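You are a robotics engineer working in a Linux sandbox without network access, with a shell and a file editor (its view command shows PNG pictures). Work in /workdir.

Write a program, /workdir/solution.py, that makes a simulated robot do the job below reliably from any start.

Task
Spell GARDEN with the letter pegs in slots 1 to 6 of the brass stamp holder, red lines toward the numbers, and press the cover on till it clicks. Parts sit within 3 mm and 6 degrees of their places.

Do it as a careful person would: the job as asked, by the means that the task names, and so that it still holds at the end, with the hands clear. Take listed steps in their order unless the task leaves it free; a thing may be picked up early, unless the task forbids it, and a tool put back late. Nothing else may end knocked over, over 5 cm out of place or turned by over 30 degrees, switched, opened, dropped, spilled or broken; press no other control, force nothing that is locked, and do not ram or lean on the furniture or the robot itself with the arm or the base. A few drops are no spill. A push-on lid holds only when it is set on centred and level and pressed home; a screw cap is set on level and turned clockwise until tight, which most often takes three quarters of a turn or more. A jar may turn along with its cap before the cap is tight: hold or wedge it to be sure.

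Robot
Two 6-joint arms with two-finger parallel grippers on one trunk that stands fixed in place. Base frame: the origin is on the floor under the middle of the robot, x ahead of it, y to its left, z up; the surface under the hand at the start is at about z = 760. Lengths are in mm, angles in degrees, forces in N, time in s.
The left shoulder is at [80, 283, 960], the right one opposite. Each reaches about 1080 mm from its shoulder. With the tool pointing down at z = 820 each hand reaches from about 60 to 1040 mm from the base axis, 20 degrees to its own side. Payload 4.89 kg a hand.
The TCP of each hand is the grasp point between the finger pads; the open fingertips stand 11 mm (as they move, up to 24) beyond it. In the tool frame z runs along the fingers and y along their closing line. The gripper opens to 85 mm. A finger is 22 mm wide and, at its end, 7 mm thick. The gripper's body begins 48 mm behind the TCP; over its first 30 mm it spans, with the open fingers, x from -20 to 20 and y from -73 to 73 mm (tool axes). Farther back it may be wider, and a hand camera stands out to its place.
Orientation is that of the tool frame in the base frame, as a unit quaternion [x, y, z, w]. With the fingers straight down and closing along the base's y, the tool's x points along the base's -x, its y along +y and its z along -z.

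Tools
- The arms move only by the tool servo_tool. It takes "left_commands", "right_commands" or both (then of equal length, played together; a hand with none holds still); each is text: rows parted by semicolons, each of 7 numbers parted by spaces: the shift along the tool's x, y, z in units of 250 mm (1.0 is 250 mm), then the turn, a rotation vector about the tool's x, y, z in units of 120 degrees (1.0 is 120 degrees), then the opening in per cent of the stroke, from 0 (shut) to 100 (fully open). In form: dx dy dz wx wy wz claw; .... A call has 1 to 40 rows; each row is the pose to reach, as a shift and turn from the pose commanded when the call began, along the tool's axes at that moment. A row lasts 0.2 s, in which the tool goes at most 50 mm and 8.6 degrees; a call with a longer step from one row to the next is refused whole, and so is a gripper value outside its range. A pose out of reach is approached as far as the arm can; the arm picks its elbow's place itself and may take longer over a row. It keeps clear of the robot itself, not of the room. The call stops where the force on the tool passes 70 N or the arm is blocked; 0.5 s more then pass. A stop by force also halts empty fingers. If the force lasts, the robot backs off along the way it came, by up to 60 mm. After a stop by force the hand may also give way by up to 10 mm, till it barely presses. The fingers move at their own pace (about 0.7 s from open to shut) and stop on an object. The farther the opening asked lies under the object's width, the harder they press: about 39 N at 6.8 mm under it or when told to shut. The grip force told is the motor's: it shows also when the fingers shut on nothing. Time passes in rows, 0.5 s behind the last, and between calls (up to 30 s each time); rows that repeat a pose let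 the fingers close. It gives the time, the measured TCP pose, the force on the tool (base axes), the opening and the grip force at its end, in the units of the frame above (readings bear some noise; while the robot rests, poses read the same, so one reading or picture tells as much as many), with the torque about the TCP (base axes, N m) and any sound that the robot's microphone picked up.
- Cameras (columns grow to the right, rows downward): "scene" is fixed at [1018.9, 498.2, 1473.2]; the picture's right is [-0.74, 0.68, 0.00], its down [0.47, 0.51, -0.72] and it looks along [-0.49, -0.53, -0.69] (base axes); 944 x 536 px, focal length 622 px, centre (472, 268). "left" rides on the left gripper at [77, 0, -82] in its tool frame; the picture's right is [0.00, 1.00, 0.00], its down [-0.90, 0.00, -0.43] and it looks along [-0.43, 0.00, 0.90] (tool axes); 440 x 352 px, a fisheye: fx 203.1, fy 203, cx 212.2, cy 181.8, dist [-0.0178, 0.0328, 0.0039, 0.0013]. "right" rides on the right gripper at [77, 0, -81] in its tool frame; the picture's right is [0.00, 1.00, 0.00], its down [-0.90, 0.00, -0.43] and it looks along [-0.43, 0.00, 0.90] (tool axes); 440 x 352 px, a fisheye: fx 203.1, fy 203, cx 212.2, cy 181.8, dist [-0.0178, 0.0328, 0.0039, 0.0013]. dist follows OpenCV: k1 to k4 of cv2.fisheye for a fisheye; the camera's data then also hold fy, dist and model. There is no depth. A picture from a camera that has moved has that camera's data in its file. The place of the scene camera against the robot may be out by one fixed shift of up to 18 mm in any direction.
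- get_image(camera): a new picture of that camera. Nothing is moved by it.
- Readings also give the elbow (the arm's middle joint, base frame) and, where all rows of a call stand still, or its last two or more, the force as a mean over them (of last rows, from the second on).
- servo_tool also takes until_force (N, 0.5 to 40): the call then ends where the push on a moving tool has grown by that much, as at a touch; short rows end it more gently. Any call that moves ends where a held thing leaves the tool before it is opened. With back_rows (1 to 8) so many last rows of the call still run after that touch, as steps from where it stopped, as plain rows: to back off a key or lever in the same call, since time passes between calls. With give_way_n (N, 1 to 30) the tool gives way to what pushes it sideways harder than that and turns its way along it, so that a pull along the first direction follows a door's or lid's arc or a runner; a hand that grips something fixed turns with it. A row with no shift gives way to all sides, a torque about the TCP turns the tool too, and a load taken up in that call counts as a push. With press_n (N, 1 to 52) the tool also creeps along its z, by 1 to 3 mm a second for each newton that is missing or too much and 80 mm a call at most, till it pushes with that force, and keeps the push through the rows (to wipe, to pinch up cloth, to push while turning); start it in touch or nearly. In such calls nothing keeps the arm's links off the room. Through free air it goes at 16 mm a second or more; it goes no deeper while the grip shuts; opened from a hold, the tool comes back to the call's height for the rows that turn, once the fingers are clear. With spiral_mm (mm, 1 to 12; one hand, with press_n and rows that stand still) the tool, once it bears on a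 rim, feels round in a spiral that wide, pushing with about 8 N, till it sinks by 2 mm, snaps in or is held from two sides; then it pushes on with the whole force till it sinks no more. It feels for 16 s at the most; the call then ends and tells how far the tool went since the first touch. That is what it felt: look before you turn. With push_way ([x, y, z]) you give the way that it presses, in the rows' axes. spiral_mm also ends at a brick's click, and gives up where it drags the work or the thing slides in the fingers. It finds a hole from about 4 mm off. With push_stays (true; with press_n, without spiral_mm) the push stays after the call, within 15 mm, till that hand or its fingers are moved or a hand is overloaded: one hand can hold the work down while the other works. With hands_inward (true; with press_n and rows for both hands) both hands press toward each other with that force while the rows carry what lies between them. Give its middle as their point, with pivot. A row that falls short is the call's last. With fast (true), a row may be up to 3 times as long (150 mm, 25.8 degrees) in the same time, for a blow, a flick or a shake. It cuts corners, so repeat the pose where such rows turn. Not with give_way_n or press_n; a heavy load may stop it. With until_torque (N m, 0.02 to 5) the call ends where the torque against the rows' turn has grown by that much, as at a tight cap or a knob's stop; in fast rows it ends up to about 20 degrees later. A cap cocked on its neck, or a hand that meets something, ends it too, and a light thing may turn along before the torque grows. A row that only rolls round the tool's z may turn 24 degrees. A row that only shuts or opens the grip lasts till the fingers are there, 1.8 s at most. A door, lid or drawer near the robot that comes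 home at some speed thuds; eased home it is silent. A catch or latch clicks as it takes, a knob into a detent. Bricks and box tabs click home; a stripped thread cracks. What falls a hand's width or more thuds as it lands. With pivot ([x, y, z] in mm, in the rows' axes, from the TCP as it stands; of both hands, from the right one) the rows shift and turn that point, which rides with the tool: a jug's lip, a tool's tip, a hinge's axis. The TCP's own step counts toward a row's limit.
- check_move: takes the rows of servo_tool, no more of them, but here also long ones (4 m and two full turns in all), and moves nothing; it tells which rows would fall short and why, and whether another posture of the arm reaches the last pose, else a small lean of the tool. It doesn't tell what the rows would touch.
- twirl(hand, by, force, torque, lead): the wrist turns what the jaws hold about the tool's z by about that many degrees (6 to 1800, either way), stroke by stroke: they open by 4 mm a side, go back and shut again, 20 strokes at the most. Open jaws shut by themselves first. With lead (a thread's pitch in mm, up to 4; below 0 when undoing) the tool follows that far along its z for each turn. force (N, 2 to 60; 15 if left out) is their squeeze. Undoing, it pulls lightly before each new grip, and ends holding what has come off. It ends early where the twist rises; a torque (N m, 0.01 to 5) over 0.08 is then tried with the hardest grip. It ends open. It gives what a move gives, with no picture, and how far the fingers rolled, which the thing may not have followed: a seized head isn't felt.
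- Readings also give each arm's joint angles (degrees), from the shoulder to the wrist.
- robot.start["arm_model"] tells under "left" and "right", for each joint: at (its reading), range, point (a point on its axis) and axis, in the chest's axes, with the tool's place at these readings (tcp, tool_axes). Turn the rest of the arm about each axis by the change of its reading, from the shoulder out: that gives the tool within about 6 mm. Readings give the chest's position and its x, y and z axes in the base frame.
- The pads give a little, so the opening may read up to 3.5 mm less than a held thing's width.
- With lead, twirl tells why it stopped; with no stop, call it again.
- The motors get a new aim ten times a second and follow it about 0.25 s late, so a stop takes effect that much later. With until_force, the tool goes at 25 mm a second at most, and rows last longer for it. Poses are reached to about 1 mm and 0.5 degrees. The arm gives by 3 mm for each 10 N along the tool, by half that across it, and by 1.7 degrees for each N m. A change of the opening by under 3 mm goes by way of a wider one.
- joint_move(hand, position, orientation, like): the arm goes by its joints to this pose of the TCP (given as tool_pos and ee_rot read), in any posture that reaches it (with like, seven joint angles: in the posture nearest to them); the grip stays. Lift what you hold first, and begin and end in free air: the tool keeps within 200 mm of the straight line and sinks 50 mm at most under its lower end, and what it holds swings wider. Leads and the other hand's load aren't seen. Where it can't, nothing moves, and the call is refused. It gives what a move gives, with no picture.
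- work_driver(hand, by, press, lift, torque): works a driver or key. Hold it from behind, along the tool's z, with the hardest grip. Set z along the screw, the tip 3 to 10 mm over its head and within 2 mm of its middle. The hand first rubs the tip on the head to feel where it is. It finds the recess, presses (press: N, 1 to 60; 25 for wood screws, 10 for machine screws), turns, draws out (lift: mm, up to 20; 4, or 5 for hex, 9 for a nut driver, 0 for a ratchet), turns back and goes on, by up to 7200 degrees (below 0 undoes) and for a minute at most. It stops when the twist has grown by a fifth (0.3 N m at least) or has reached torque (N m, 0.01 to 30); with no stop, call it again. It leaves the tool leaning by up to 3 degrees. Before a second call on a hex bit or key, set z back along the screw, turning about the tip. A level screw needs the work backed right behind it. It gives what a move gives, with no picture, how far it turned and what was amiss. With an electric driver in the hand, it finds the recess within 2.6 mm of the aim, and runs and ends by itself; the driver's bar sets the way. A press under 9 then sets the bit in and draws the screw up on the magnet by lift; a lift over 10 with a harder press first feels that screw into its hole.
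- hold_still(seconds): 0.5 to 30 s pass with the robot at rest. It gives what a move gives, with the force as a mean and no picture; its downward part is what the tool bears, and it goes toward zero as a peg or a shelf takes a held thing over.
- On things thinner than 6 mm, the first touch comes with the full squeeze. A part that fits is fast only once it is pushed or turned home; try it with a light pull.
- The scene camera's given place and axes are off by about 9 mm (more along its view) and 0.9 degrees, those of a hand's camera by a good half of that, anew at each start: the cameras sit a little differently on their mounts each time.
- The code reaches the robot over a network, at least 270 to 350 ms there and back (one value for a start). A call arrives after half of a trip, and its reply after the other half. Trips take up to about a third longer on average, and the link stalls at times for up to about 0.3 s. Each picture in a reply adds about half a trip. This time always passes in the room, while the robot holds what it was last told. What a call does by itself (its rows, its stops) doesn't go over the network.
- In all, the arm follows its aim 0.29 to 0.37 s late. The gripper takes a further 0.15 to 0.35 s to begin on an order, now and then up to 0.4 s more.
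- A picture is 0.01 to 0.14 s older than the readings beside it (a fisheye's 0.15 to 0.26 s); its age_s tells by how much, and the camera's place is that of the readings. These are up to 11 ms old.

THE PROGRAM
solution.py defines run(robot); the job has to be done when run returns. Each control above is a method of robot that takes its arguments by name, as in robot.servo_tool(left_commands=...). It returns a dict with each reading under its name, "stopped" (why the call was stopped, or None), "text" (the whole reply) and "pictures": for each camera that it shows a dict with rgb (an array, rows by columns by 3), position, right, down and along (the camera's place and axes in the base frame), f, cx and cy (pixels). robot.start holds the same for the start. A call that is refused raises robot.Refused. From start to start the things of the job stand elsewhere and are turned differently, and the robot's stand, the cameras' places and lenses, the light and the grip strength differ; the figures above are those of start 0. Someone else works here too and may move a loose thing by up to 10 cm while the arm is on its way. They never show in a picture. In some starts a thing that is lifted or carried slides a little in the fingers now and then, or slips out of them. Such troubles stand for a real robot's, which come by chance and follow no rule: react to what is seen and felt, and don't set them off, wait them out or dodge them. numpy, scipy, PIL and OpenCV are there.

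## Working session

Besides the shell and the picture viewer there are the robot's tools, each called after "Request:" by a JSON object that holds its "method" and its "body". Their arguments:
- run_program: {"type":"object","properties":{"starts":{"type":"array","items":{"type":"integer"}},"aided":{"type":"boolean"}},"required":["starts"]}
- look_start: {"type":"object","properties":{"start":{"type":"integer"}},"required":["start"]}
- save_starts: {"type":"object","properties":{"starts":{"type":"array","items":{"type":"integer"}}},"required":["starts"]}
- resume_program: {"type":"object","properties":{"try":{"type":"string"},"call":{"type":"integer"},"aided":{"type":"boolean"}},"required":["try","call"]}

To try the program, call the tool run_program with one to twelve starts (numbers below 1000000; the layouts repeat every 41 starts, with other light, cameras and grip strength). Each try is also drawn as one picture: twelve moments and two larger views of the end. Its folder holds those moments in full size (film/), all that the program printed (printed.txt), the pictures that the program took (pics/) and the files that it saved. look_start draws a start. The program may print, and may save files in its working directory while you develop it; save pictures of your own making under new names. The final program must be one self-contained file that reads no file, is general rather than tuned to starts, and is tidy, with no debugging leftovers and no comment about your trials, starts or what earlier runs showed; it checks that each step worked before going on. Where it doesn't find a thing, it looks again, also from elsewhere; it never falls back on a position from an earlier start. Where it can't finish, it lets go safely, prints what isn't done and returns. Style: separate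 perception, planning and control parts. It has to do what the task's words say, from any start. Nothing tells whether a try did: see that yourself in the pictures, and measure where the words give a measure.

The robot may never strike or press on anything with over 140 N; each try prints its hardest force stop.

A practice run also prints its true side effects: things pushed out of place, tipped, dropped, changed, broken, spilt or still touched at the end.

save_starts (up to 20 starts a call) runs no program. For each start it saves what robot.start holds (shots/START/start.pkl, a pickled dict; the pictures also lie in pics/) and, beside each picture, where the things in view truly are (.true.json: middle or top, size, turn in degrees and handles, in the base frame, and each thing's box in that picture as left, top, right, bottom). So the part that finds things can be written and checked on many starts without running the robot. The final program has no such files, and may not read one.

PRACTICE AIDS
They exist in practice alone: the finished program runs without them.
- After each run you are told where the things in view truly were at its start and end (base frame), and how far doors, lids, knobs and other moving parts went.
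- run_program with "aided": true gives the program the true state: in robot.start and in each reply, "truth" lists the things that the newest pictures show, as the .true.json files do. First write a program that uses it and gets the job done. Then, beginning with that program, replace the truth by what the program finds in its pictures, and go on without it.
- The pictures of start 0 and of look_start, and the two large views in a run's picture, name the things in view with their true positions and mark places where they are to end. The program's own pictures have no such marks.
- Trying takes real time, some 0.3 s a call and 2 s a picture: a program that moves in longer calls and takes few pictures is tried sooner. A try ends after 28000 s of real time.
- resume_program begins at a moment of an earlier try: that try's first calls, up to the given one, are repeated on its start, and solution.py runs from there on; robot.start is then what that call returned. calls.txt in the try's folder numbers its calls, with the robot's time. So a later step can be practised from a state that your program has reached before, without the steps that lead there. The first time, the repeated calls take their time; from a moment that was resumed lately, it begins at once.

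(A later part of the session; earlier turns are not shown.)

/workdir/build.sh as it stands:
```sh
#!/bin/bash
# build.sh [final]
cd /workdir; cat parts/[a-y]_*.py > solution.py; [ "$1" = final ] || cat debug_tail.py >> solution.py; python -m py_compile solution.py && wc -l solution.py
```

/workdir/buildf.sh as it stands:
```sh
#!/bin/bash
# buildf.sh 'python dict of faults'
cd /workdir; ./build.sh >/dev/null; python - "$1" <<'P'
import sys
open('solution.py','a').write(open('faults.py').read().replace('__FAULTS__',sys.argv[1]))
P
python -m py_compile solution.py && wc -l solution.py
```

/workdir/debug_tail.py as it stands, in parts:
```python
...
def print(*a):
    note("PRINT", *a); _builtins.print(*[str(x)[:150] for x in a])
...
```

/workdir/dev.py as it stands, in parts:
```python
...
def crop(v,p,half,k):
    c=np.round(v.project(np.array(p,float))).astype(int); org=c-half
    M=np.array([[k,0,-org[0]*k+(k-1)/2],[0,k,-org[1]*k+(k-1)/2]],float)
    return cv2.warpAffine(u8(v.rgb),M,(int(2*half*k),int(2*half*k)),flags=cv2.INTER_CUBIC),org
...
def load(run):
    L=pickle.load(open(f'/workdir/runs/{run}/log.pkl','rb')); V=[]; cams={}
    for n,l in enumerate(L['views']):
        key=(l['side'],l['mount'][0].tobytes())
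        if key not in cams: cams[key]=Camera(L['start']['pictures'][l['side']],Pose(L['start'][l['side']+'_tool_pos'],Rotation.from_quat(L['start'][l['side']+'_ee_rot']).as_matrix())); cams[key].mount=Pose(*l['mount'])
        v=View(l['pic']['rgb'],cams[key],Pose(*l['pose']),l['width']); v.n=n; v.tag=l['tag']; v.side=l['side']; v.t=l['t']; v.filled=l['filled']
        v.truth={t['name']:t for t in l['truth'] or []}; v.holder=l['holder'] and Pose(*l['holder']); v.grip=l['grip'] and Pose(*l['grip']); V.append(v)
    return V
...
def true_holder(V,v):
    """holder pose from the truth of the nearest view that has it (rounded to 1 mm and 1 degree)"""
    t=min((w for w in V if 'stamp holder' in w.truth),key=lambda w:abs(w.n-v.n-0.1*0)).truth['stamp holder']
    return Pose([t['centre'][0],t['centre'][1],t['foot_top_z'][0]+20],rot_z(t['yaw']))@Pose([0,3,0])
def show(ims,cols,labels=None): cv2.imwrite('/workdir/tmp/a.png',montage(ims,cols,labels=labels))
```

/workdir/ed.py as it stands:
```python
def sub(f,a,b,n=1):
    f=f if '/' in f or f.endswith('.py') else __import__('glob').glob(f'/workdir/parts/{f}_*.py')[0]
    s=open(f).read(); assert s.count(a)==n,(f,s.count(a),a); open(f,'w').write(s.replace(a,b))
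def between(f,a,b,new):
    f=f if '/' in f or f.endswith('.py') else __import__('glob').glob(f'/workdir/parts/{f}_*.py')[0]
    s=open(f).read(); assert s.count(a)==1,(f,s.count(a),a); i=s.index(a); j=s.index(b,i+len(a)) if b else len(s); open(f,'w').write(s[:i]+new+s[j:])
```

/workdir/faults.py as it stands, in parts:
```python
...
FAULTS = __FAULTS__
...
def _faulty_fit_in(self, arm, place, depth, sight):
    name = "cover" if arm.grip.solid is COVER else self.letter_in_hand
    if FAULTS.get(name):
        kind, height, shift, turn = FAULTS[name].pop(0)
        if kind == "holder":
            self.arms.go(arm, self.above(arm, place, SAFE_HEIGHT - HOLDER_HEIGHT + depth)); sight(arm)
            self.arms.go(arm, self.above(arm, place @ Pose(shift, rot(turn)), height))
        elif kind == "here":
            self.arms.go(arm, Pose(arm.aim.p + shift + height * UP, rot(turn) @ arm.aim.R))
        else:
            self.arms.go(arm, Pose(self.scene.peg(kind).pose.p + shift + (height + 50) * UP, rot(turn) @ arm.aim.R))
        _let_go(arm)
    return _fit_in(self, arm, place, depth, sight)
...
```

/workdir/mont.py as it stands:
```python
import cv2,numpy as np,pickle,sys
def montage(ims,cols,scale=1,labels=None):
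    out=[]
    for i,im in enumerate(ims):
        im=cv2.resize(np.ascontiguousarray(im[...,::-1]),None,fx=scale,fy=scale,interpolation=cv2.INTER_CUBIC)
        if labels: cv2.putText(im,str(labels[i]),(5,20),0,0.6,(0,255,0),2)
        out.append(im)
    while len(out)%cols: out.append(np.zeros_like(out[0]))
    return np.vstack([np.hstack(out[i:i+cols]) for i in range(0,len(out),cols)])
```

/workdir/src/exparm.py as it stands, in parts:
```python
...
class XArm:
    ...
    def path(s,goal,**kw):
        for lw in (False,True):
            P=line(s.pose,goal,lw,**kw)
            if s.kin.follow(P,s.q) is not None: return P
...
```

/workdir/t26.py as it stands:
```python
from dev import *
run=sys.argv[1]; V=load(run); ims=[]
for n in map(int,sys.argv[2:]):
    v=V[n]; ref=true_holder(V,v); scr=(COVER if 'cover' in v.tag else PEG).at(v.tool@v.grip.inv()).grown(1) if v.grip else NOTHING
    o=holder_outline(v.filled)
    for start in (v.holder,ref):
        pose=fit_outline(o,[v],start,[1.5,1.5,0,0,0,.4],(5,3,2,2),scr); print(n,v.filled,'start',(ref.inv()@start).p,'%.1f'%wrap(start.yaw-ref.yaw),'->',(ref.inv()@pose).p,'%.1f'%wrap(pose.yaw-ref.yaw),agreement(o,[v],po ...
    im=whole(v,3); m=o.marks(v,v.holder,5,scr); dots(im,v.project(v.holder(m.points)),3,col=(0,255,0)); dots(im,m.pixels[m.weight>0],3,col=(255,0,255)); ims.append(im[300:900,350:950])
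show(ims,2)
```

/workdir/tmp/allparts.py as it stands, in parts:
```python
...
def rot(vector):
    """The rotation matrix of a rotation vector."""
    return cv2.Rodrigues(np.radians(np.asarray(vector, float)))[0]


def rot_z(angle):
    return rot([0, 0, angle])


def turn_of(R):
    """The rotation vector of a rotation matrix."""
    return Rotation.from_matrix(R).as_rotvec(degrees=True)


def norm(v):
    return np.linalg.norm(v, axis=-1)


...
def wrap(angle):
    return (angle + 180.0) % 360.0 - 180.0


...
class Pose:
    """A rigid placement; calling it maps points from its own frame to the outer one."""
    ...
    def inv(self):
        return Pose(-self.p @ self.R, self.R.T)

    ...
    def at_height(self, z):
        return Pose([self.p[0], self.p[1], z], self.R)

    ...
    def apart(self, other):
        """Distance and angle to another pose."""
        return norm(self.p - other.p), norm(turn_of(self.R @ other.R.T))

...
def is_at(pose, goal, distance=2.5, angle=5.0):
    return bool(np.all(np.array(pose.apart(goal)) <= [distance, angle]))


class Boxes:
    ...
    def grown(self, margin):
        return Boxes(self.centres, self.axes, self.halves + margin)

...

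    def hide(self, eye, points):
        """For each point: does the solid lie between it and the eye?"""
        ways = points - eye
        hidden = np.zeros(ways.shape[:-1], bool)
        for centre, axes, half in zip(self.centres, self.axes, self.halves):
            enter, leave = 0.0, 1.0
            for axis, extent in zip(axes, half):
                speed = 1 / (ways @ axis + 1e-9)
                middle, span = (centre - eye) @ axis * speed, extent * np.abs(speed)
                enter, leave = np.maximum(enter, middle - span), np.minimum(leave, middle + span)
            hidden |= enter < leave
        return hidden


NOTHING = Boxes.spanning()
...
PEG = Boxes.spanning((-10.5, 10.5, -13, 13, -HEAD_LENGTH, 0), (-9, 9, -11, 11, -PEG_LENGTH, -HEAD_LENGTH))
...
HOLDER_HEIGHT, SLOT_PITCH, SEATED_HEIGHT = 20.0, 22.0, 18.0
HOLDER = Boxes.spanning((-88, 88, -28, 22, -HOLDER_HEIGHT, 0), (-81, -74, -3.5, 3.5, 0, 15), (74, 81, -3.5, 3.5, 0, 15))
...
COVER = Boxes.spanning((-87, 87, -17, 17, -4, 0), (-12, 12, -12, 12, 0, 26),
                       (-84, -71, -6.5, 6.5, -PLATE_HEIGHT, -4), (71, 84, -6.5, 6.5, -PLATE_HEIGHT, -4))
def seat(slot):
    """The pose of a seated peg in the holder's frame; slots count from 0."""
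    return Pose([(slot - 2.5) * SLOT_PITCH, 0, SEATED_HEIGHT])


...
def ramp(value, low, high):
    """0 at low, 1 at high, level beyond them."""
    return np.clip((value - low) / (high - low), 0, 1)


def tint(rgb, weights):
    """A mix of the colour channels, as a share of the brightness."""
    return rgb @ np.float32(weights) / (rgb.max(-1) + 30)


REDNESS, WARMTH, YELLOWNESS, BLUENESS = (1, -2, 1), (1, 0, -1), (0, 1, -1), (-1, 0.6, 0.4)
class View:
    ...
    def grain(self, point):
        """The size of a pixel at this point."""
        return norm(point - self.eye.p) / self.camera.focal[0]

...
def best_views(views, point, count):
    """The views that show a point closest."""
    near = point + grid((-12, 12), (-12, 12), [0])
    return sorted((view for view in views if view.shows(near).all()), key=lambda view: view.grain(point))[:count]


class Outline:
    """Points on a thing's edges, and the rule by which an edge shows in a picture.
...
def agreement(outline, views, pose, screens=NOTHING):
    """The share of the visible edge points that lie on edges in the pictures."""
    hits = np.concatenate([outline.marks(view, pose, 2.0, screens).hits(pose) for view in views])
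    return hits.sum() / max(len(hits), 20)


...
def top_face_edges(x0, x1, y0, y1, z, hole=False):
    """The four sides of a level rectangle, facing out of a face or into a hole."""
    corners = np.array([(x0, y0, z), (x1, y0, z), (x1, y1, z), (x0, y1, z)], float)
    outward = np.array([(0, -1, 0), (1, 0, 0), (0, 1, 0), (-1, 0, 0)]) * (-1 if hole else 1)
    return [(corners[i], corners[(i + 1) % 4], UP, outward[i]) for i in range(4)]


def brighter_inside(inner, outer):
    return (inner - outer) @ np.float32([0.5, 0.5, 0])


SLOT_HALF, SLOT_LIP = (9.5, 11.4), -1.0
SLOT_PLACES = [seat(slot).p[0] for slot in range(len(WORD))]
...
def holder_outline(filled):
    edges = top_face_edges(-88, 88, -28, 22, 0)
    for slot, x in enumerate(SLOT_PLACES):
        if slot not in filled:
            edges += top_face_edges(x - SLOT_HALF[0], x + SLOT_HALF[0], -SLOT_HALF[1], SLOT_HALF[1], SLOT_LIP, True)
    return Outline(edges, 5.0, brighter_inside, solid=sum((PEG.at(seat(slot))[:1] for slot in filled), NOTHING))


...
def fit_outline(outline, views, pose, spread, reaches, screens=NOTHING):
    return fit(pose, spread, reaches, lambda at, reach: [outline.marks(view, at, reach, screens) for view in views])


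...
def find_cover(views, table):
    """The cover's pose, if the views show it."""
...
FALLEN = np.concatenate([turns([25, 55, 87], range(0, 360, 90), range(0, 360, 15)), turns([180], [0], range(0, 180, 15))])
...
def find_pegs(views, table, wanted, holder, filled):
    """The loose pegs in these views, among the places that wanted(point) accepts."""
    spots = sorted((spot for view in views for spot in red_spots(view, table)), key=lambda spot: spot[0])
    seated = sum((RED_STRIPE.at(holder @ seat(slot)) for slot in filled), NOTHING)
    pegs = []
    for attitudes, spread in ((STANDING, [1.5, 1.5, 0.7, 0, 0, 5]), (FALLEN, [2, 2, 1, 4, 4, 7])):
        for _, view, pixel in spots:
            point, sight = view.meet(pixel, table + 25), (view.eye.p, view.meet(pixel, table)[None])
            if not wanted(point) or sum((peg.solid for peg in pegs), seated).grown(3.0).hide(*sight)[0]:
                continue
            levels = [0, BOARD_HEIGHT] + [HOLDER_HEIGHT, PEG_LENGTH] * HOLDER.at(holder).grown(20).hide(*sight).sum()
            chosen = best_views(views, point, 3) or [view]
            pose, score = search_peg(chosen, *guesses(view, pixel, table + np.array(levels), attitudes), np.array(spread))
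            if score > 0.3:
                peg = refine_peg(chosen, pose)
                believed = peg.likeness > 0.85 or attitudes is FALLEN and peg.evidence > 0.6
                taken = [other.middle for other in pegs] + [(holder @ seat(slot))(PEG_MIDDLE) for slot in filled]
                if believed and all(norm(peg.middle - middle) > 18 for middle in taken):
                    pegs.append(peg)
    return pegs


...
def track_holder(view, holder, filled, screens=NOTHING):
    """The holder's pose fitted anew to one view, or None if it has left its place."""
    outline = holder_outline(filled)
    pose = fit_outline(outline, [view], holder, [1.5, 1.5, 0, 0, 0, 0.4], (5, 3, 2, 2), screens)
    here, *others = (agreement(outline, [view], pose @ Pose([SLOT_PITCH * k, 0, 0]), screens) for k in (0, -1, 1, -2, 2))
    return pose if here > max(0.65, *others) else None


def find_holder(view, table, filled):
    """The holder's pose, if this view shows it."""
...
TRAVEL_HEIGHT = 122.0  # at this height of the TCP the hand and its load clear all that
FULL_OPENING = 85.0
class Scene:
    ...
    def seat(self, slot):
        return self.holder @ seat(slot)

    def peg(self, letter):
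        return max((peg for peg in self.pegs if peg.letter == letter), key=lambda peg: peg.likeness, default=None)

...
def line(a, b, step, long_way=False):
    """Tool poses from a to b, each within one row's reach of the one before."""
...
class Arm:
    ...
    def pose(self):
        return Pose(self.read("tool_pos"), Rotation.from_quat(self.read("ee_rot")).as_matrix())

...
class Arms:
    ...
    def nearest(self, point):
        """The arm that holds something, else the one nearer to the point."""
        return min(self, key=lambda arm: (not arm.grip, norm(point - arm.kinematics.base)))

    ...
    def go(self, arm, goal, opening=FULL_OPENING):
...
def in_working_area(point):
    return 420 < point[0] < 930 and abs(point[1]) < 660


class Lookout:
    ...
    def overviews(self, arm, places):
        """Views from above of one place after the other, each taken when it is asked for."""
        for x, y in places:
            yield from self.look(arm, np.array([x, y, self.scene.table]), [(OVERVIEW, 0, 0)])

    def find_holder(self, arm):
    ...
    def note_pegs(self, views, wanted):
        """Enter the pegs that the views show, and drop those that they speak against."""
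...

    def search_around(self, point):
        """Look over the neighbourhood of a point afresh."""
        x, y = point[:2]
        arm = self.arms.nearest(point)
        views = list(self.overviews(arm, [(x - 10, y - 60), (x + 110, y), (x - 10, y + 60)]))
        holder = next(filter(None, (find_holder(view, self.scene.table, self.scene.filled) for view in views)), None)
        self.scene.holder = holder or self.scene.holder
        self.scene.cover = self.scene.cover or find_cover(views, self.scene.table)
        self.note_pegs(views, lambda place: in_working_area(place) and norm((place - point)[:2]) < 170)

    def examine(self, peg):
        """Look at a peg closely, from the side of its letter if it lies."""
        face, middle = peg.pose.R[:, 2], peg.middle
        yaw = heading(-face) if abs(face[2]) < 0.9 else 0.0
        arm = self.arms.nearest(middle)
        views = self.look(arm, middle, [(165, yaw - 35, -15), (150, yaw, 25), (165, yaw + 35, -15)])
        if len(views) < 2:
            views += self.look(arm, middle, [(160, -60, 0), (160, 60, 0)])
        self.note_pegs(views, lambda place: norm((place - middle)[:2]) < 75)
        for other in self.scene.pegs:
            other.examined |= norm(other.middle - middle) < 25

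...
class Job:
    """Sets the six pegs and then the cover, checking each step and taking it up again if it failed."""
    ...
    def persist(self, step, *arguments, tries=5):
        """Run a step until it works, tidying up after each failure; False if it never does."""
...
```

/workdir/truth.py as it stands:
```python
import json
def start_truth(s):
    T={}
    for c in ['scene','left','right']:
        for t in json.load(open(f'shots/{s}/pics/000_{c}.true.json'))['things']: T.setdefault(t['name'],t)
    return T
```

View /workdir/tmp/a.png

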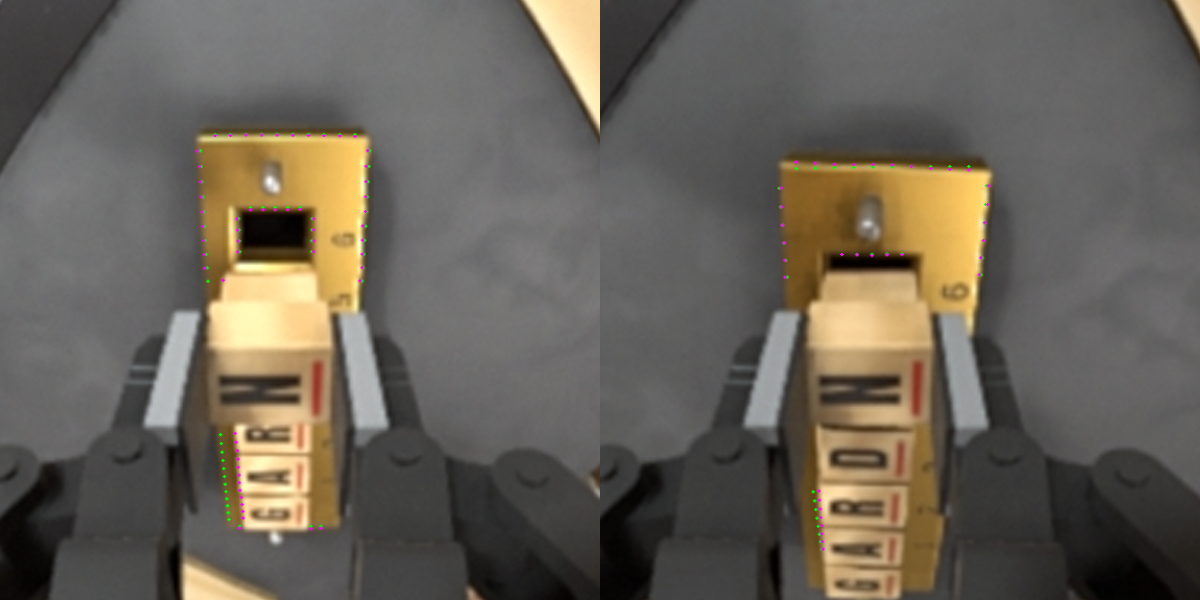

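```bash
cd /workdir && python - <<'E'
from ed import *
sub('d','''def brighter_inside(inner, outer):
    return (inner - outer) @ np.float32([0.5, 0.5, 0])''','''def brass_inside(inner, outer):
    """A step down in brightness, unless it leads from a pale peg onto the brass."""
    onto_brass = ramp(tint(outer, YELLOWNESS) - tint(inner, YELLOWNESS), 0.0, 0.1) * ramp(outer[..., 0], 50, 80)
    return (inner - outer) @ np.float32([0.5, 0.5, 0]) * (1 - onto_brass)''')
sub('d','brighter_inside','brass_inside',2)
E
python t26.py 014_start11 93 94;  python t23.py 013 014 2>&1 | sed -n 8,14p | cut -c1-200; git stash list 2>/dev/null; cat > t27.py <<'E'
from dev import *
import allparts as A
runs=[r.split('/')[-1] for p in sys.argv[1:] for r in sorted(glob.glob(f'runs/{p}*')) if os.path.exists(r+'/log.pkl')]
cases=[]
for run in runs:
    V=load(run); ref=None
    for i,v in enumerate(V):
        if 'overviews' in v.tag and 'first_survey' in v.tag and 'calibrate' not in v.tag: ref=v.holder; tref=true_holder(V,v)
        kind=v.tag.split('/')[-1] if 'proofread/look' not in v.tag else 'proof'
        if kind not in('sight_peg','proof','sight_cover') or max(true_holder(V,v).apart(tref))>0.1: continue
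        scr=(COVER if kind=='sight_cover' else PEG).at(v.tool@v.grip.inv()).grown(1) if v.grip else NOTHING
        cases.append((run,kind,v,ref,scr))
rng=np.random.default_rng(0)
def test(label):
    E=[];none=0
    for run,kind,v,ref,scr in cases:
        for k in range(4):
            start=ref@Pose(rng.normal(size=3)*[1.5,1.5,0],rot_z(rng.normal()*.6)); pose=track_holder(v,start,v.filled,scr)
            if pose is None: none+=1; continue
            at=ref.inv()(v.tool.p)*[1,0,0]*(kind=='sight_peg'); e=ref.inv()(pose(at))-at; E.append([e[0],e[1],wrap(pose.yaw-ref.yaw)])
    E=np.abs(E); print(label,len(E),'none',none,'p50',np.percentile(E,50,0),'p95',np.percentile(E,95,0),'p99',np.percentile(E,99,0),'max',E.max(0))
test('new')
old=lambda i,o:(i-o)@np.float32([.5,.5,0])
A.brass_inside=old; A.holder_outline.cache_clear(); test('old')
E
python t27.py 013 014
```

```text
93 (0, 1, 2, 3, 4) start [-0.   -0.89  0.06] -0.1 -> [-0.22 -0.13  0.06] -0.3 0.9824561403508771 0.9310344827586207
93 (0, 1, 2, 3, 4) start [0. 0. 0.] 0.0 -> [-0.24 -0.13  0.  ] -0.3 0.9649122807017544 0.9298245614035088
94 (0, 1, 2, 3, 4) start [-0.52 -3.53  0.06] 2.5 -> [-0.34 -4.65  0.06] 3.2 0.7027027027027027 0.6
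94 (0, 1, 2, 3, 4) start [0. 0. 0.] 0.0 -> [-0.14 -0.21  0.  ] -0.2 0.9629629629629629 0.9259259259259259
new 303 none 5 p50 [0.18 0.31 0.21] p95 [0.48 1.09 0.78] p99 [1.22 1.73 1.2 ] max [1.55 1.94 3.17]
old 308 none 0 p50 [0.17 0.29 0.18] p95 [0.46 0.97 1.06] p99 [0.77 1.69 2.59] max [0.81 1.78 2.71]
```

```bash
cd /workdir && sed -i 's/if pose is None: none+=1; continue/if pose is None: none+=1; print("none",run,v.n,kind,v.filled,(ref.inv()@start).p,"%.1f"%wrap(start.yaw-ref.yaw),"%.2f"%agreement(holder_outline(v.filled),[v],ref,scr)); continue/; s/E.append(\[e\[0\],e\[1\],wrap(pose.yaw-ref.yaw)\])/E.append([e[0],e[1],wrap(pose.yaw-ref.yaw)]); max(np.abs(E[-1]))>1.3 and print("  off",run,v.n,kind,v.filled,np.array(E[-1]))/; s/^def test(label):/def test(label):\n    rng=np.random.default_rng(0)/' t27.py && python t27.py 013 014
```

```text
none 013_start0 29 sight_peg () [ 0.19 -0.2   0.  ] 0.1 0.85
none 013_start0 29 sight_peg () [-0.8   0.54  0.  ] 0.6 0.85
none 013_start0 29 sight_peg () [-1.06 -1.9   0.  ] 0.0 0.85
none 013_start0 29 sight_peg () [-3.49 -0.33  0.  ] -0.4 0.85
  off 013_start13 50 sight_peg (0, 1, 2, 3, 4) [ 0.34 -1.72 -0.14]
  off 013_start13 50 sight_peg (0, 1, 2, 3, 4) [ 0.34 -1.7  -0.1 ]
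  off 013_start13 50 sight_peg (0, 1, 2, 3, 4) [ 0.31 -1.71 -0.17]
  off 013_start13 50 sight_peg (0, 1, 2, 3, 4) [ 0.32 -1.73 -0.17]
  off 013_start13 51 sight_peg (0, 1, 2, 3, 4) [ 0.01 -1.78 -0.34]
  off 013_start13 51 sight_peg (0, 1, 2, 3, 4) [ 0.05 -1.73 -0.47]
  off 013_start13 51 sight_peg (0, 1, 2, 3, 4) [ 0.01 -1.94  0.32]
  off 013_start13 51 sight_peg (0, 1, 2, 3, 4) [-0.01 -1.91  0.11]
  off 013_start13 59 sight_cover (0, 1, 2, 3, 4, 5) [ 1.34 -0.37  0.37]
  off 013_start13 59 sight_cover (0, 1, 2, 3, 4, 5) [ 1.55 -0.39  0.39]
  off 013_start13 59 sight_cover (0, 1, 2, 3, 4, 5) [ 1.47 -0.36  0.32]
  off 013_start36 51 sight_peg (0, 1, 2, 3, 4) [ 0.38 -1.13  3.17]
  off 014_start11 84 sight_peg (0, 1, 2, 3, 4) [-0.28 -0.94  2.89]
none 014_start9 28 sight_peg () [-4.39 -0.8   0.  ] -0.3 0.72
new 303 none 5 p50 [0.18 0.31 0.21] p95 [0.48 1.09 0.78] p99 [1.22 1.73 1.2 ] max [1.55 1.94 3.17]
  off 013_start13 50 sight_peg (0, 1, 2, 3, 4) [ 0.25 -1.67 -0.12]
  off 013_start13 50 sight_peg (0, 1, 2, 3, 4) [ 0.25 -1.64 -0.07]
  off 013_start13 50 sight_peg (0, 1, 2, 3, 4) [ 0.24 -1.66 -0.15]
  off 013_start13 50 sight_peg (0, 1, 2, 3, 4) [ 0.24 -1.69 -0.15]
  off 013_start13 51 sight_peg (0, 1, 2, 3, 4) [ 0.06 -1.63 -0.3 ]
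  off 013_start13 51 sight_peg (0, 1, 2, 3, 4) [ 0.1  -1.59 -0.43]
  off 013_start13 51 sight_peg (0, 1, 2, 3, 4) [ 0.01 -1.76  0.28]
  off 013_start13 51 sight_peg (0, 1, 2, 3, 4) [ 0.02 -1.74  0.07]
  off 013_start36 51 sight_peg (0, 1, 2, 3, 4) [ 0.33 -1.01  2.81]
  off 014_start11 84 sight_peg (0, 1, 2, 3, 4) [-0.47 -0.96  2.44]
  off 014_start11 93 sight_peg (0, 1, 2, 3, 4) [-0.33 -0.86  2.57]
old 308 none 0 p50 [0.17 0.28 0.18] p95 [0.43 0.97 0.94] p99 [0.7  1.67 1.25] max [0.81 1.76 2.81]
```

```bash
cd /workdir && python - <<'E'
from ed import *
between('e','def track_holder','def find_holder','''def track_holder(view, holder, filled, screens=NOTHING):
    """The holder's pose fitted anew to one view, or None if it has left its place."""
    outline = holder_outline(filled)

    def share(pose):
        return agreement(outline, [view], pose, screens)

    pose = max((fit_outline(outline, [view], holder, [1.5, 1.5, 0, 0, 0, 0.3], reaches, screens)
                for reaches in ((2, 2, 2), (5, 3, 2, 2))), key=share)
    by_whole_slots = max(share(pose @ Pose([SLOT_PITCH * count, 0, 0])) for count in (-2, -1, 1, 2))
    return pose if share(pose) > max(0.65, by_whole_slots - 0.04) else None


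''')
E
sed -i '/^old=/,$d' t27.py; cat >> t27.py <<'E'
def ho(g):
    @lru_cache(maxsize=None)
    def holder_outline(filled):
        edges = top_face_edges(-88, 88, -28, 22, 0)
        for slot, x in enumerate(SLOT_PLACES):
            if slot not in filled: edges += top_face_edges(x - SLOT_HALF[0], x + SLOT_HALF[0], -SLOT_HALF[1], SLOT_HALF[1], SLOT_LIP, True)
        return Outline(edges, 5.0, brass_inside, solid=sum((PEG.at(seat(slot))[:1].grown(np.array([0,g,0])) for slot in filled), NOTHING))
    return holder_outline
A.holder_outline=ho(4.); test('grown4')
E
python t27.py 013 014 | grep -v "start13 5[01]"
```

```text
  off 013_start13 59 sight_cover (0, 1, 2, 3, 4, 5) [ 1.34 -0.35  0.32]
  off 013_start13 59 sight_cover (0, 1, 2, 3, 4, 5) [ 1.55 -0.36  0.33]
  off 013_start13 59 sight_cover (0, 1, 2, 3, 4, 5) [ 1.46 -0.33  0.22]
  off 013_start36 51 sight_peg (0, 1, 2, 3, 4) [-2.76 -0.27  0.18]
new 308 none 0 p50 [0.17 0.3  0.2 ] p95 [0.51 1.09 0.75] p99 [1.33 1.75 1.13] max [2.76 1.9  1.23]
  off 013_start13 59 sight_cover (0, 1, 2, 3, 4, 5) [ 1.34 -0.35  0.32]
  off 013_start13 59 sight_cover (0, 1, 2, 3, 4, 5) [ 1.55 -0.36  0.33]
  off 013_start13 59 sight_cover (0, 1, 2, 3, 4, 5) [ 1.46 -0.33  0.22]
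  off 013_start36 51 sight_peg (0, 1, 2, 3, 4) [-3.64 -0.27  0.18]
grown4 308 none 0 p50 [0.17 0.3  0.2 ] p95 [0.51 1.09 0.75] p99 [1.33 1.74 1.13] max [3.64 1.97 1.23]
```

```bash
cd /workdir && python - <<'E'
from ed import *
sub('a','''    def hide(self, eye, points):''','''    def hold(self, point):
        return (np.abs(self.axes @ (point - self.centres)[..., None])[..., 0] < self.halves).all(1).any()

    def hide(self, eye, points):''')
sub('e','''                believed = peg.likeness > 0.85 or attitudes is FALLEN and peg.evidence > 0.6
''','''                believed = peg.likeness > 0.85 or attitudes is FALLEN and peg.evidence > 0.6
                believed &= peg.upright or not HOLDER.at(holder).grown(5.0).hold(peg.middle)
''')
between('h','    def search_around','    def examine(self','''    def search_around(self, point):
        """Look over the neighbourhood of a point afresh."""
        scene, (x, y) = self.scene, point[:2]
        views = list(self.overviews(self.arms.nearest(point), [(x - 10, y - 60), (x + 110, y), (x - 10, y + 60)]))
        closest_first = sorted(views, key=lambda view: view.grain(scene.holder.p))
        holder = next(filter(None, (find_holder(view, scene.table, scene.filled) for view in closest_first)), None)
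        if holder and not is_at(holder, scene.holder, 5, 2):
            scene.holder = holder
        scene.cover = scene.cover or find_cover(views, scene.table)
        self.note_pegs(views, lambda place: in_working_area(place) and norm((place - point)[:2]) < 170)

''')
sub('faults.py','''        elif kind == "here":''','''        elif kind == "moving":
            self.arms.go(arm, arm.aim.at_height(self.scene.table + TRAVEL_HEIGHT))
            poses = line(arm.aim, Pose(arm.aim.p + shift, rot(turn) @ arm.aim.R), 45.0); poses += poses[-1:] * 2
            steps = [arm.aim.inv() @ pose for pose in poses]
            rows = [np.r_[s.p / 250, turn_of(s.R) / 120, 100 * (arm.opening if i < height else 45) / FULL_OPENING] for i, s in enumerate(steps)]
            arm.reading = arm.robot.servo_tool(**{arm.side + "_commands": "; ".join(" ".join(f"{v:.6f}" for v in r) for r in rows)}); arm.aim = arm.pose
        elif kind == "here":''')
E
cat >> faults.py <<'E'
if FAULTS.get("only_cover"):
    def _do(self):
        self.persist(self.lookout.first_survey, tries=2)
        self.covered = self.persist(self.set_cover, tries=FAULTS["only_cover"])
    Job.do = _do
E
./buildf.sh '{"only_cover":7,"cover":[("here",60,[0,0,0],[0,0,0]),("moving",1,[0,170,0],[0,0,20]),("moving",1,[0,-170,0],[0,0,-20]),("holder",55,[0,0,0],[0,0,0]),("holder",55,[3,6,0],[0,0,5])]}'
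```

```text
1953 solution.py
```

Request:
{"method": "run_program", "body": {"starts": [26,29], "aided": true}}

```text
start 26: the program ran to its end; ended at 365 s after 176 calls; force stops 0; side effects: none; picture: runs/015_start26/film.png
truly, at the start (base frame, mm): stamp holder middle [643.0, -87.0, 777.0], turned 169.0 degrees; letter g peg middle [557.0, 239.0, 786.0], turned -81.0 degrees; letter a peg middle [709.0, 282.0, 786.0], turned -61.0 degrees; letter r peg middle [608.0, -321.0, 786.0], turned -151.0 degrees; letter d peg middle [574.0, 158.0, 786.0], turned 16.0 degrees; letter e peg middle [505.0, 246.0, 778.0], turned 98.0 degrees; letter n peg middle [702.0, -332.0, 786.0], turned 13.0 degrees; clear cover middle [652.0, -296.0, 793.0], turned -87.0 degrees; letter t peg middle [625.0, 232.0, 786.0], turned -14.0 degrees; letter s peg middle [683.0, 190.0, 786.0], turned 167.0 degrees; first letter board middle [626.0, 200.0, 764.0], turned -98.0 degrees; letter b peg middle [553.0, -301.0, 786.0], turned 96.0 degrees; second letter board middle [608.0, -298.0, 764.0], turned -87.0 degrees; square acrylic block middle [802.0, -222.0, 770.0], turned -77.0 degrees; long lettering stamp middle [802.0, -222.0, 764.0], turned 103.0 degrees
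truly, at the end (base frame, mm): stamp holder middle [644.0, -87.0, 777.0], turned 169.0 degrees; letter g peg middle [557.0, 239.0, 786.0], turned -81.0 degrees; letter a peg middle [709.0, 282.0, 786.0], turned -61.0 degrees; letter r peg middle [608.0, -321.0, 786.0], turned -151.0 degrees; letter d peg middle [574.0, 158.0, 786.0], turned 16.0 degrees; letter e peg middle [505.0, 246.0, 778.0], turned 98.0 degrees; letter n peg middle [702.0, -332.0, 786.0], turned 13.0 degrees; clear cover middle [643.0, -90.0, 805.0], turned -11.0 degrees; letter b peg middle [553.0, -301.0, 786.0], turned 96.0 degrees; second letter board middle [608.0, -298.0, 764.0], turned -87.0 degrees; letter t peg middle [625.0, 232.0, 786.0], turned -14.0 degrees; white tag middle [790.0, -660.0, 760.0], turned -96.0 degrees; first letter board middle [626.0, 200.0, 764.0], turned -98.0 degrees; letter s peg middle [683.0, 190.0, 786.0], turned 167.0 degrees
truly, parts that move: heat tool switch slides from 0 (shut) to 12 (open) mm: 0 at the start, 0 to 0 on the way, 0 at the end
set_cover: the right hand lost what it held (on purpose)
set_cover: the right hand lost what it held (on purpose)
set_cover: the right hand lost what it held (on purpose)
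set_cover: the right hand lost what it held (on purpose)
set_cover: the right hand lost what it held (on purpose)
Not done: G is not in slot 1; A is not in slot 2; R is not in slot 3; D is not in slot 4; E is not in slot 5; N is not in slot 6

start 29: the program ran to its end; ended at 665 s after 314 calls; force stops 0; side effects: none; picture: runs/015_start29/film.png
truly, at the start (base frame, mm): stamp holder middle [668.0, 4.0, 777.0], turned -78.0 degrees; letter g peg middle [533.0, 228.0, 786.0], turned -126.0 degrees; letter a peg middle [539.0, 107.0, 778.0], turned -59.0 degrees; letter r peg middle [627.0, -191.0, 786.0], turned 24.0 degrees; letter d peg middle [596.0, 331.0, 786.0], turned 49.0 degrees; letter e peg middle [569.0, 295.0, 786.0], turned -150.0 degrees; letter n peg middle [528.0, -279.0, 786.0], turned 41.0 degrees; clear cover middle [698.0, -319.0, 789.0], turned 153.0 degrees; letter t peg middle [627.0, 302.0, 786.0], turned -11.0 degrees; letter s peg middle [686.0, 263.0, 786.0], turned 170.0 degrees; first letter board middle [629.0, 270.0, 764.0], turned -95.0 degrees; letter b peg middle [559.0, -235.0, 786.0], turned 86.0 degrees; second letter board middle [614.0, -241.0, 764.0], turned -97.0 degrees; square acrylic block middle [802.0, -172.0, 770.0], turned -77.0 degrees; long lettering stamp middle [802.0, -172.0, 764.0], turned 103.0 degrees; ink pad lid middle [864.0, -278.0, 766.0], turned -4.0 degrees
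truly, at the end (base frame, mm): stamp holder middle [713.0, 48.0, 777.0], turned -63.0 degrees; letter g peg middle [533.0, 228.0, 786.0], turned -126.0 degrees; letter a peg middle [539.0, 107.0, 778.0], turned -59.0 degrees; letter r peg middle [627.0, -190.0, 786.0], turned 24.0 degrees; letter d peg middle [596.0, 331.0, 786.0], turned 49.0 degrees; letter e peg middle [569.0, 295.0, 786.0], turned -150.0 degrees; letter n peg middle [528.0, -279.0, 786.0], turned 41.0 degrees; clear cover middle [682.0, -264.0, 785.0], turned 172.0 degrees; letter t peg middle [627.0, 302.0, 786.0], turned -11.0 degrees; letter b peg middle [559.0, -235.0, 786.0], turned 86.0 degrees; first letter board middle [629.0, 270.0, 764.0], turned -95.0 degrees; white tag middle [790.0, -610.0, 760.0], turned -96.0 degrees; second letter board middle [614.0, -241.0, 764.0], turned -97.0 degrees; letter s peg middle [686.0, 263.0, 786.0], turned 170.0 degrees
truly, parts that move: heat tool switch slides from 0 (shut) to 12 (open) mm: 0 at the start, 0 to 0 on the way, 0 at the end
set_cover: the right hand lost what it held (on purpose)
set_cover: the right hand lost what it held (on purpose)
set_cover: the cover is not to be seen
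set_cover: the cover is not to be seen
set_cover: the cover is not to be seen
set_cover: the cover is not to be seen
set_cover: the cover is not to be seen
Not done: G is not in slot 1; A is not in slot 2; R is not in slot 3; D is not in slot 4; E is not in slot 5; N is not in slot 6; the cover is not on
```

```bash
cd /workdir && for s in 26 29; do echo == $s; grep -E "FAULT|TRUE (clear|stamp)|> examine_cover|< find_cover" runs/015_start$s/notes.txt | sed -E 's/ +/ /g' | cut -c1-110 | head -34; done; cat > t28.py <<'E'
from dev import *
V=load('015_start29'); W=[v for v in V if 'clear cover' in v.truth and v.truth['clear cover'].get('tilt',0)>20]
c=np.array(W[-1].truth['clear cover']['centre']); print(W[-1].truth['clear cover'],[(v.n,round(v.grain(c),2)) for v in W])
B=best_views(W,c,8); show([crop(v,c,100,2.2)[0] for v in B],4,[v.n for v in B])
E
python t28.py
```

```text
== 26
 121.0 < find_cover <[ 652.98 -294.49 792.14] yaw 93.0 z[-0. 0. 1.]> cpu 2.5
 121.0 > examine_cover []
 154.1 TRUE clear cover [653.0, -295.0, 854.0] yaw -87.0 tilt 0 [829.0, 879.0]
 154.1 FAULT: letting go at [ 652.5 -294.8 882.5]
 155.7 TRUE clear cover [653.0, -294.0, 793.0] yaw -87.0 tilt 0 [768.0, 818.0]
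 162.4 < find_cover <[ 652.83 -293.23 791.59] yaw 92.4 z[ 0. -0. 1.]> cpu 0.8
 162.4 > examine_cover []
 187.5 TRUE clear cover [653.0, -294.0, 853.0] yaw -87.0 tilt 0 [828.0, 878.0]
 189.7 TRUE clear cover [653.0, -241.0, 789.0] yaw -81.0 tilt 3 [760.0, 819.0]
 189.7 FAULT: letting go at [ 652.6 -124.3 881.9]
 198.0 < find_cover <[ 652.56 -241.11 786.48] yaw 98.7 z[-0.01 0.05 1. ]> cpu 0.9
 198.0 > examine_cover []
 224.6 TRUE clear cover [653.0, -241.0, 852.0] yaw -81.0 tilt 3 [822.0, 881.0]
 226.8 TRUE clear cover [651.0, -335.0, 789.0] yaw -92.0 tilt 3 [760.0, 819.0]
 226.8 FAULT: letting go at [ 649.3 -412.4 882.3]
 235.4 < find_cover <[ 652.79 -334.43 787.37] yaw 87.5 z[-0. -0.06 1. ]> cpu 0.8
 235.4 > examine_cover []
 264.3 TRUE clear cover [642.0, -93.0, 861.0] yaw -11.0 tilt 1 [835.0, 886.0]
 266.5 TRUE clear cover [643.0, -91.0, 861.0] yaw -11.0 tilt 1 [835.0, 886.0]
 266.5 FAULT: letting go at [643. -88.8 890.1]
 268.1 TRUE clear cover [643.0, -90.0, 806.0] yaw -11.0 tilt 0 [781.0, 831.0]
 276.6 < find_cover <[642.97 -89.44 803.95] yaw 169.0 z[ 0. -0. 1.]> cpu 0.8
 276.6 > examine_cover []
 305.7 TRUE clear cover [642.0, -90.0, 860.0] yaw -11.0 tilt 1 [834.0, 886.0]
 307.9 TRUE clear cover [638.0, -97.0, 860.0] yaw -6.0 tilt 0 [834.0, 885.0]
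 307.9 FAULT: letting go at [637.5 -98.5 889.2]
 309.5 TRUE clear cover [638.0, -97.0, 813.0] yaw -6.0 tilt 6 [779.0, 846.0]
 318.2 < find_cover <[638.28 -96.58 809.83] yaw 173.8 z[-0.1 0.01 1. ]> cpu 0.8
 318.2 > examine_cover []
 347.1 TRUE clear cover [642.0, -88.0, 860.0] yaw -11.0 tilt 2 [834.0, 885.0]
 350.6 TRUE clear cover [643.0, -92.0, 825.0] yaw -12.0 tilt 2 [799.0, 851.0]
 354.6 TRUE stamp holder [643.0, -87.0, 778.0] yaw 169.0 tilt 1 [760.0, 795.0]
 354.6 TRUE clear cover [643.0, -90.0, 805.0] yaw -11.0 tilt 1 [780.0, 831.0]
 356.7 TRUE stamp holder [644.0, -87.0, 777.0] yaw 169.0 tilt 0 [760.0, 795.0]
== 29
 11.2 TRUE stamp holder [713.0, 48.0, 777.0] yaw -63.0 tilt 0 [760.0, 795.0]
 92.3 < find_cover <[ 698.25 -318.94 788.28] yaw 153.4 z[ 0.05 -0.02 1. ]> cpu 2.5
 92.3 > examine_cover []
 122.4 TRUE clear cover [698.0, -318.0, 849.0] yaw 153.0 tilt 3 [820.0, 879.0]
 122.4 FAULT: letting go at [ 699.8 -317.3 878.5]
 124.1 TRUE clear cover [696.0, -317.0, 789.0] yaw 153.0 tilt 3 [760.0, 819.0]
 132.7 < find_cover <[ 696.38 -317.31 786.9 ] yaw 153.2 z[ 0.04 -0.02 1. ]> cpu 0.8
 132.7 > examine_cover []
 158.4 TRUE clear cover [696.0, -317.0, 851.0] yaw 153.0 tilt 3 [821.0, 880.0]
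 160.6 TRUE clear cover [682.0, -264.0, 785.0] yaw 172.0 tilt 90 [768.0, 802.0]
 160.6 FAULT: letting go at [ 696.7 -147.7 881.7]
 171.9 < find_cover None cpu 0.8
 171.9 > examine_cover []
 216.6 < find_cover None cpu 2.8
 262.8 < find_cover None cpu 2.7
 262.8 > examine_cover []
 314.1 < find_cover None cpu 2.9
 360.3 < find_cover None cpu 2.6
 360.3 > examine_cover []
 410.6 < find_cover None cpu 2.9
 457.8 < find_cover None cpu 2.8
 457.8 > examine_cover []
 509.1 < find_cover None cpu 3.0
 555.4 < find_cover None cpu 2.8
 555.4 > examine_cover []
 606.0 < find_cover None cpu 3.0
 652.8 < find_cover None cpu 2.7
{'name': 'clear cover', 'centre': [682.0, -264.0, 785.0], 'size': [174.0, 34.0, 50.0], 'yaw': 172.0, 'tilt': 90, 'foot_top_z': [768.0, 802.0]} [(32, np.float64(1.17)), (33, np.float64(1.25)), (34, np.float64(1.43)), (35, np.float64(1.63)), (36, np.float64(2.49)), (37, np.float64(2.35)), (38, np.float64(3.21)), (39, np.float64(4.21)), (40, np.float64(4.18)), (41, np.float64(1.82)), (42, np.float64(1.6)), (43, np.float64(1.12)), (44, np.float64(1.74)), (45, np.float64(1.47)), (46, np.float64(1.93)), (47, np.float64(2.05)), (48, np.float64(2.83)), (49, np.float64(2.75)), (50, np.float64(3.62)), (51, np.float64(3.69)), (52, np.float64(1.28)), (53, np.float64(1.44)), (54, np.float64(1.34)), (55, np.float64(1.16)), (56, np.float64(1.63)), (57, np.float64(2.49)), (58, np.float64(2.34)), (59, np.float64(3.22)), (60, np.float64(4.21)), (61, np.float64(4.19)), (62, np.float64(1.83)), (63, np.float64(1.6)), (64, np.float64(1.12)), (65, np.float64(1.75)), (66, np.float64(1.46)), (67, np.float64(1.93)), (68, np.float64(2.03)), (69, np.float64(2.83)), (70, np.float64(2.75)), (71, np.float64(3.62)), (72, np.float64(3.69)), (73, np.float64(1.27)), (74, np.float64(1.45)), (75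, np.float64(1.35)), (76, np.float64(1.17)), (77, np.float64(1.62)), (78, np.float64(2.49)), (79, np.float64(2.35)), (80, np.float64(3.21)), (81, np.float64(4.21)), (82, np.float64(4.19)), (83, np.float64(1.81)), (84, np.float64(1.6)), (85, np.float64(1.12)), (86, np.float64(1.75)), (87, np.float64(1.46)), (88, np.float64(1.93)), (89, np.float64(2.05)), (90, np.float64(2.84)), (91, np.float64(2.75)), (92, np.float64(3.62)), (93, np.float64(3.69)), (94, np.float64(1.28)), (95, np.float64(1.44)), (96, np.float64(1.34)), (97, np.float64(1.17)), (98, np.float64(1.63)), (99, np.float64(2.5)), (100, np.float64(2.34)), (101, np.float64(3.21)), (102, np.float64(4.21)), (103, np.float64(4.19)), (104, np.float64(1.82)), (105, np.float64(1.6)), (106, np.float64(1.13)), (107, np.float64(1.75)), (108, np.float64(1.47)), (109, np.float64(1.93)), (110, np.float64(2.04)), (111, np.float64(2.83)), (112, np.float64(2.75)), (113, np.float64(3.63)), (114, np.float64(3.69)), (115, np.float64(1.28)), (116, np.float64(1.44)), (117, np.float64(1.34)), (118, np.float64(1.16)), (119, np.float64(1.63)), (120, np.float64(2.49)), (121, np.float64(2.34)), (122, np.float64(3.21)), (123, np.float64(4.21)), (124, np.float64(4.18)), (125, np.float64(1.82)), (126, np.float64(1.6)), (127, np.float64(1.13)), (128, np.float64(1.74)), (129, np.float64(1.47)), (130, np.float64(1.93)), (131, np.float64(2.04)), (132, np.float64(2.83)), (133, np.float64(2.75)), (134, np.float64(3.63)), (135, np.float64(3.68)), (136, np.float64(1.28)), (137, np.float64(1.44)), (138, np.float64(1.34)), (139, np.float64(1.17))]
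```

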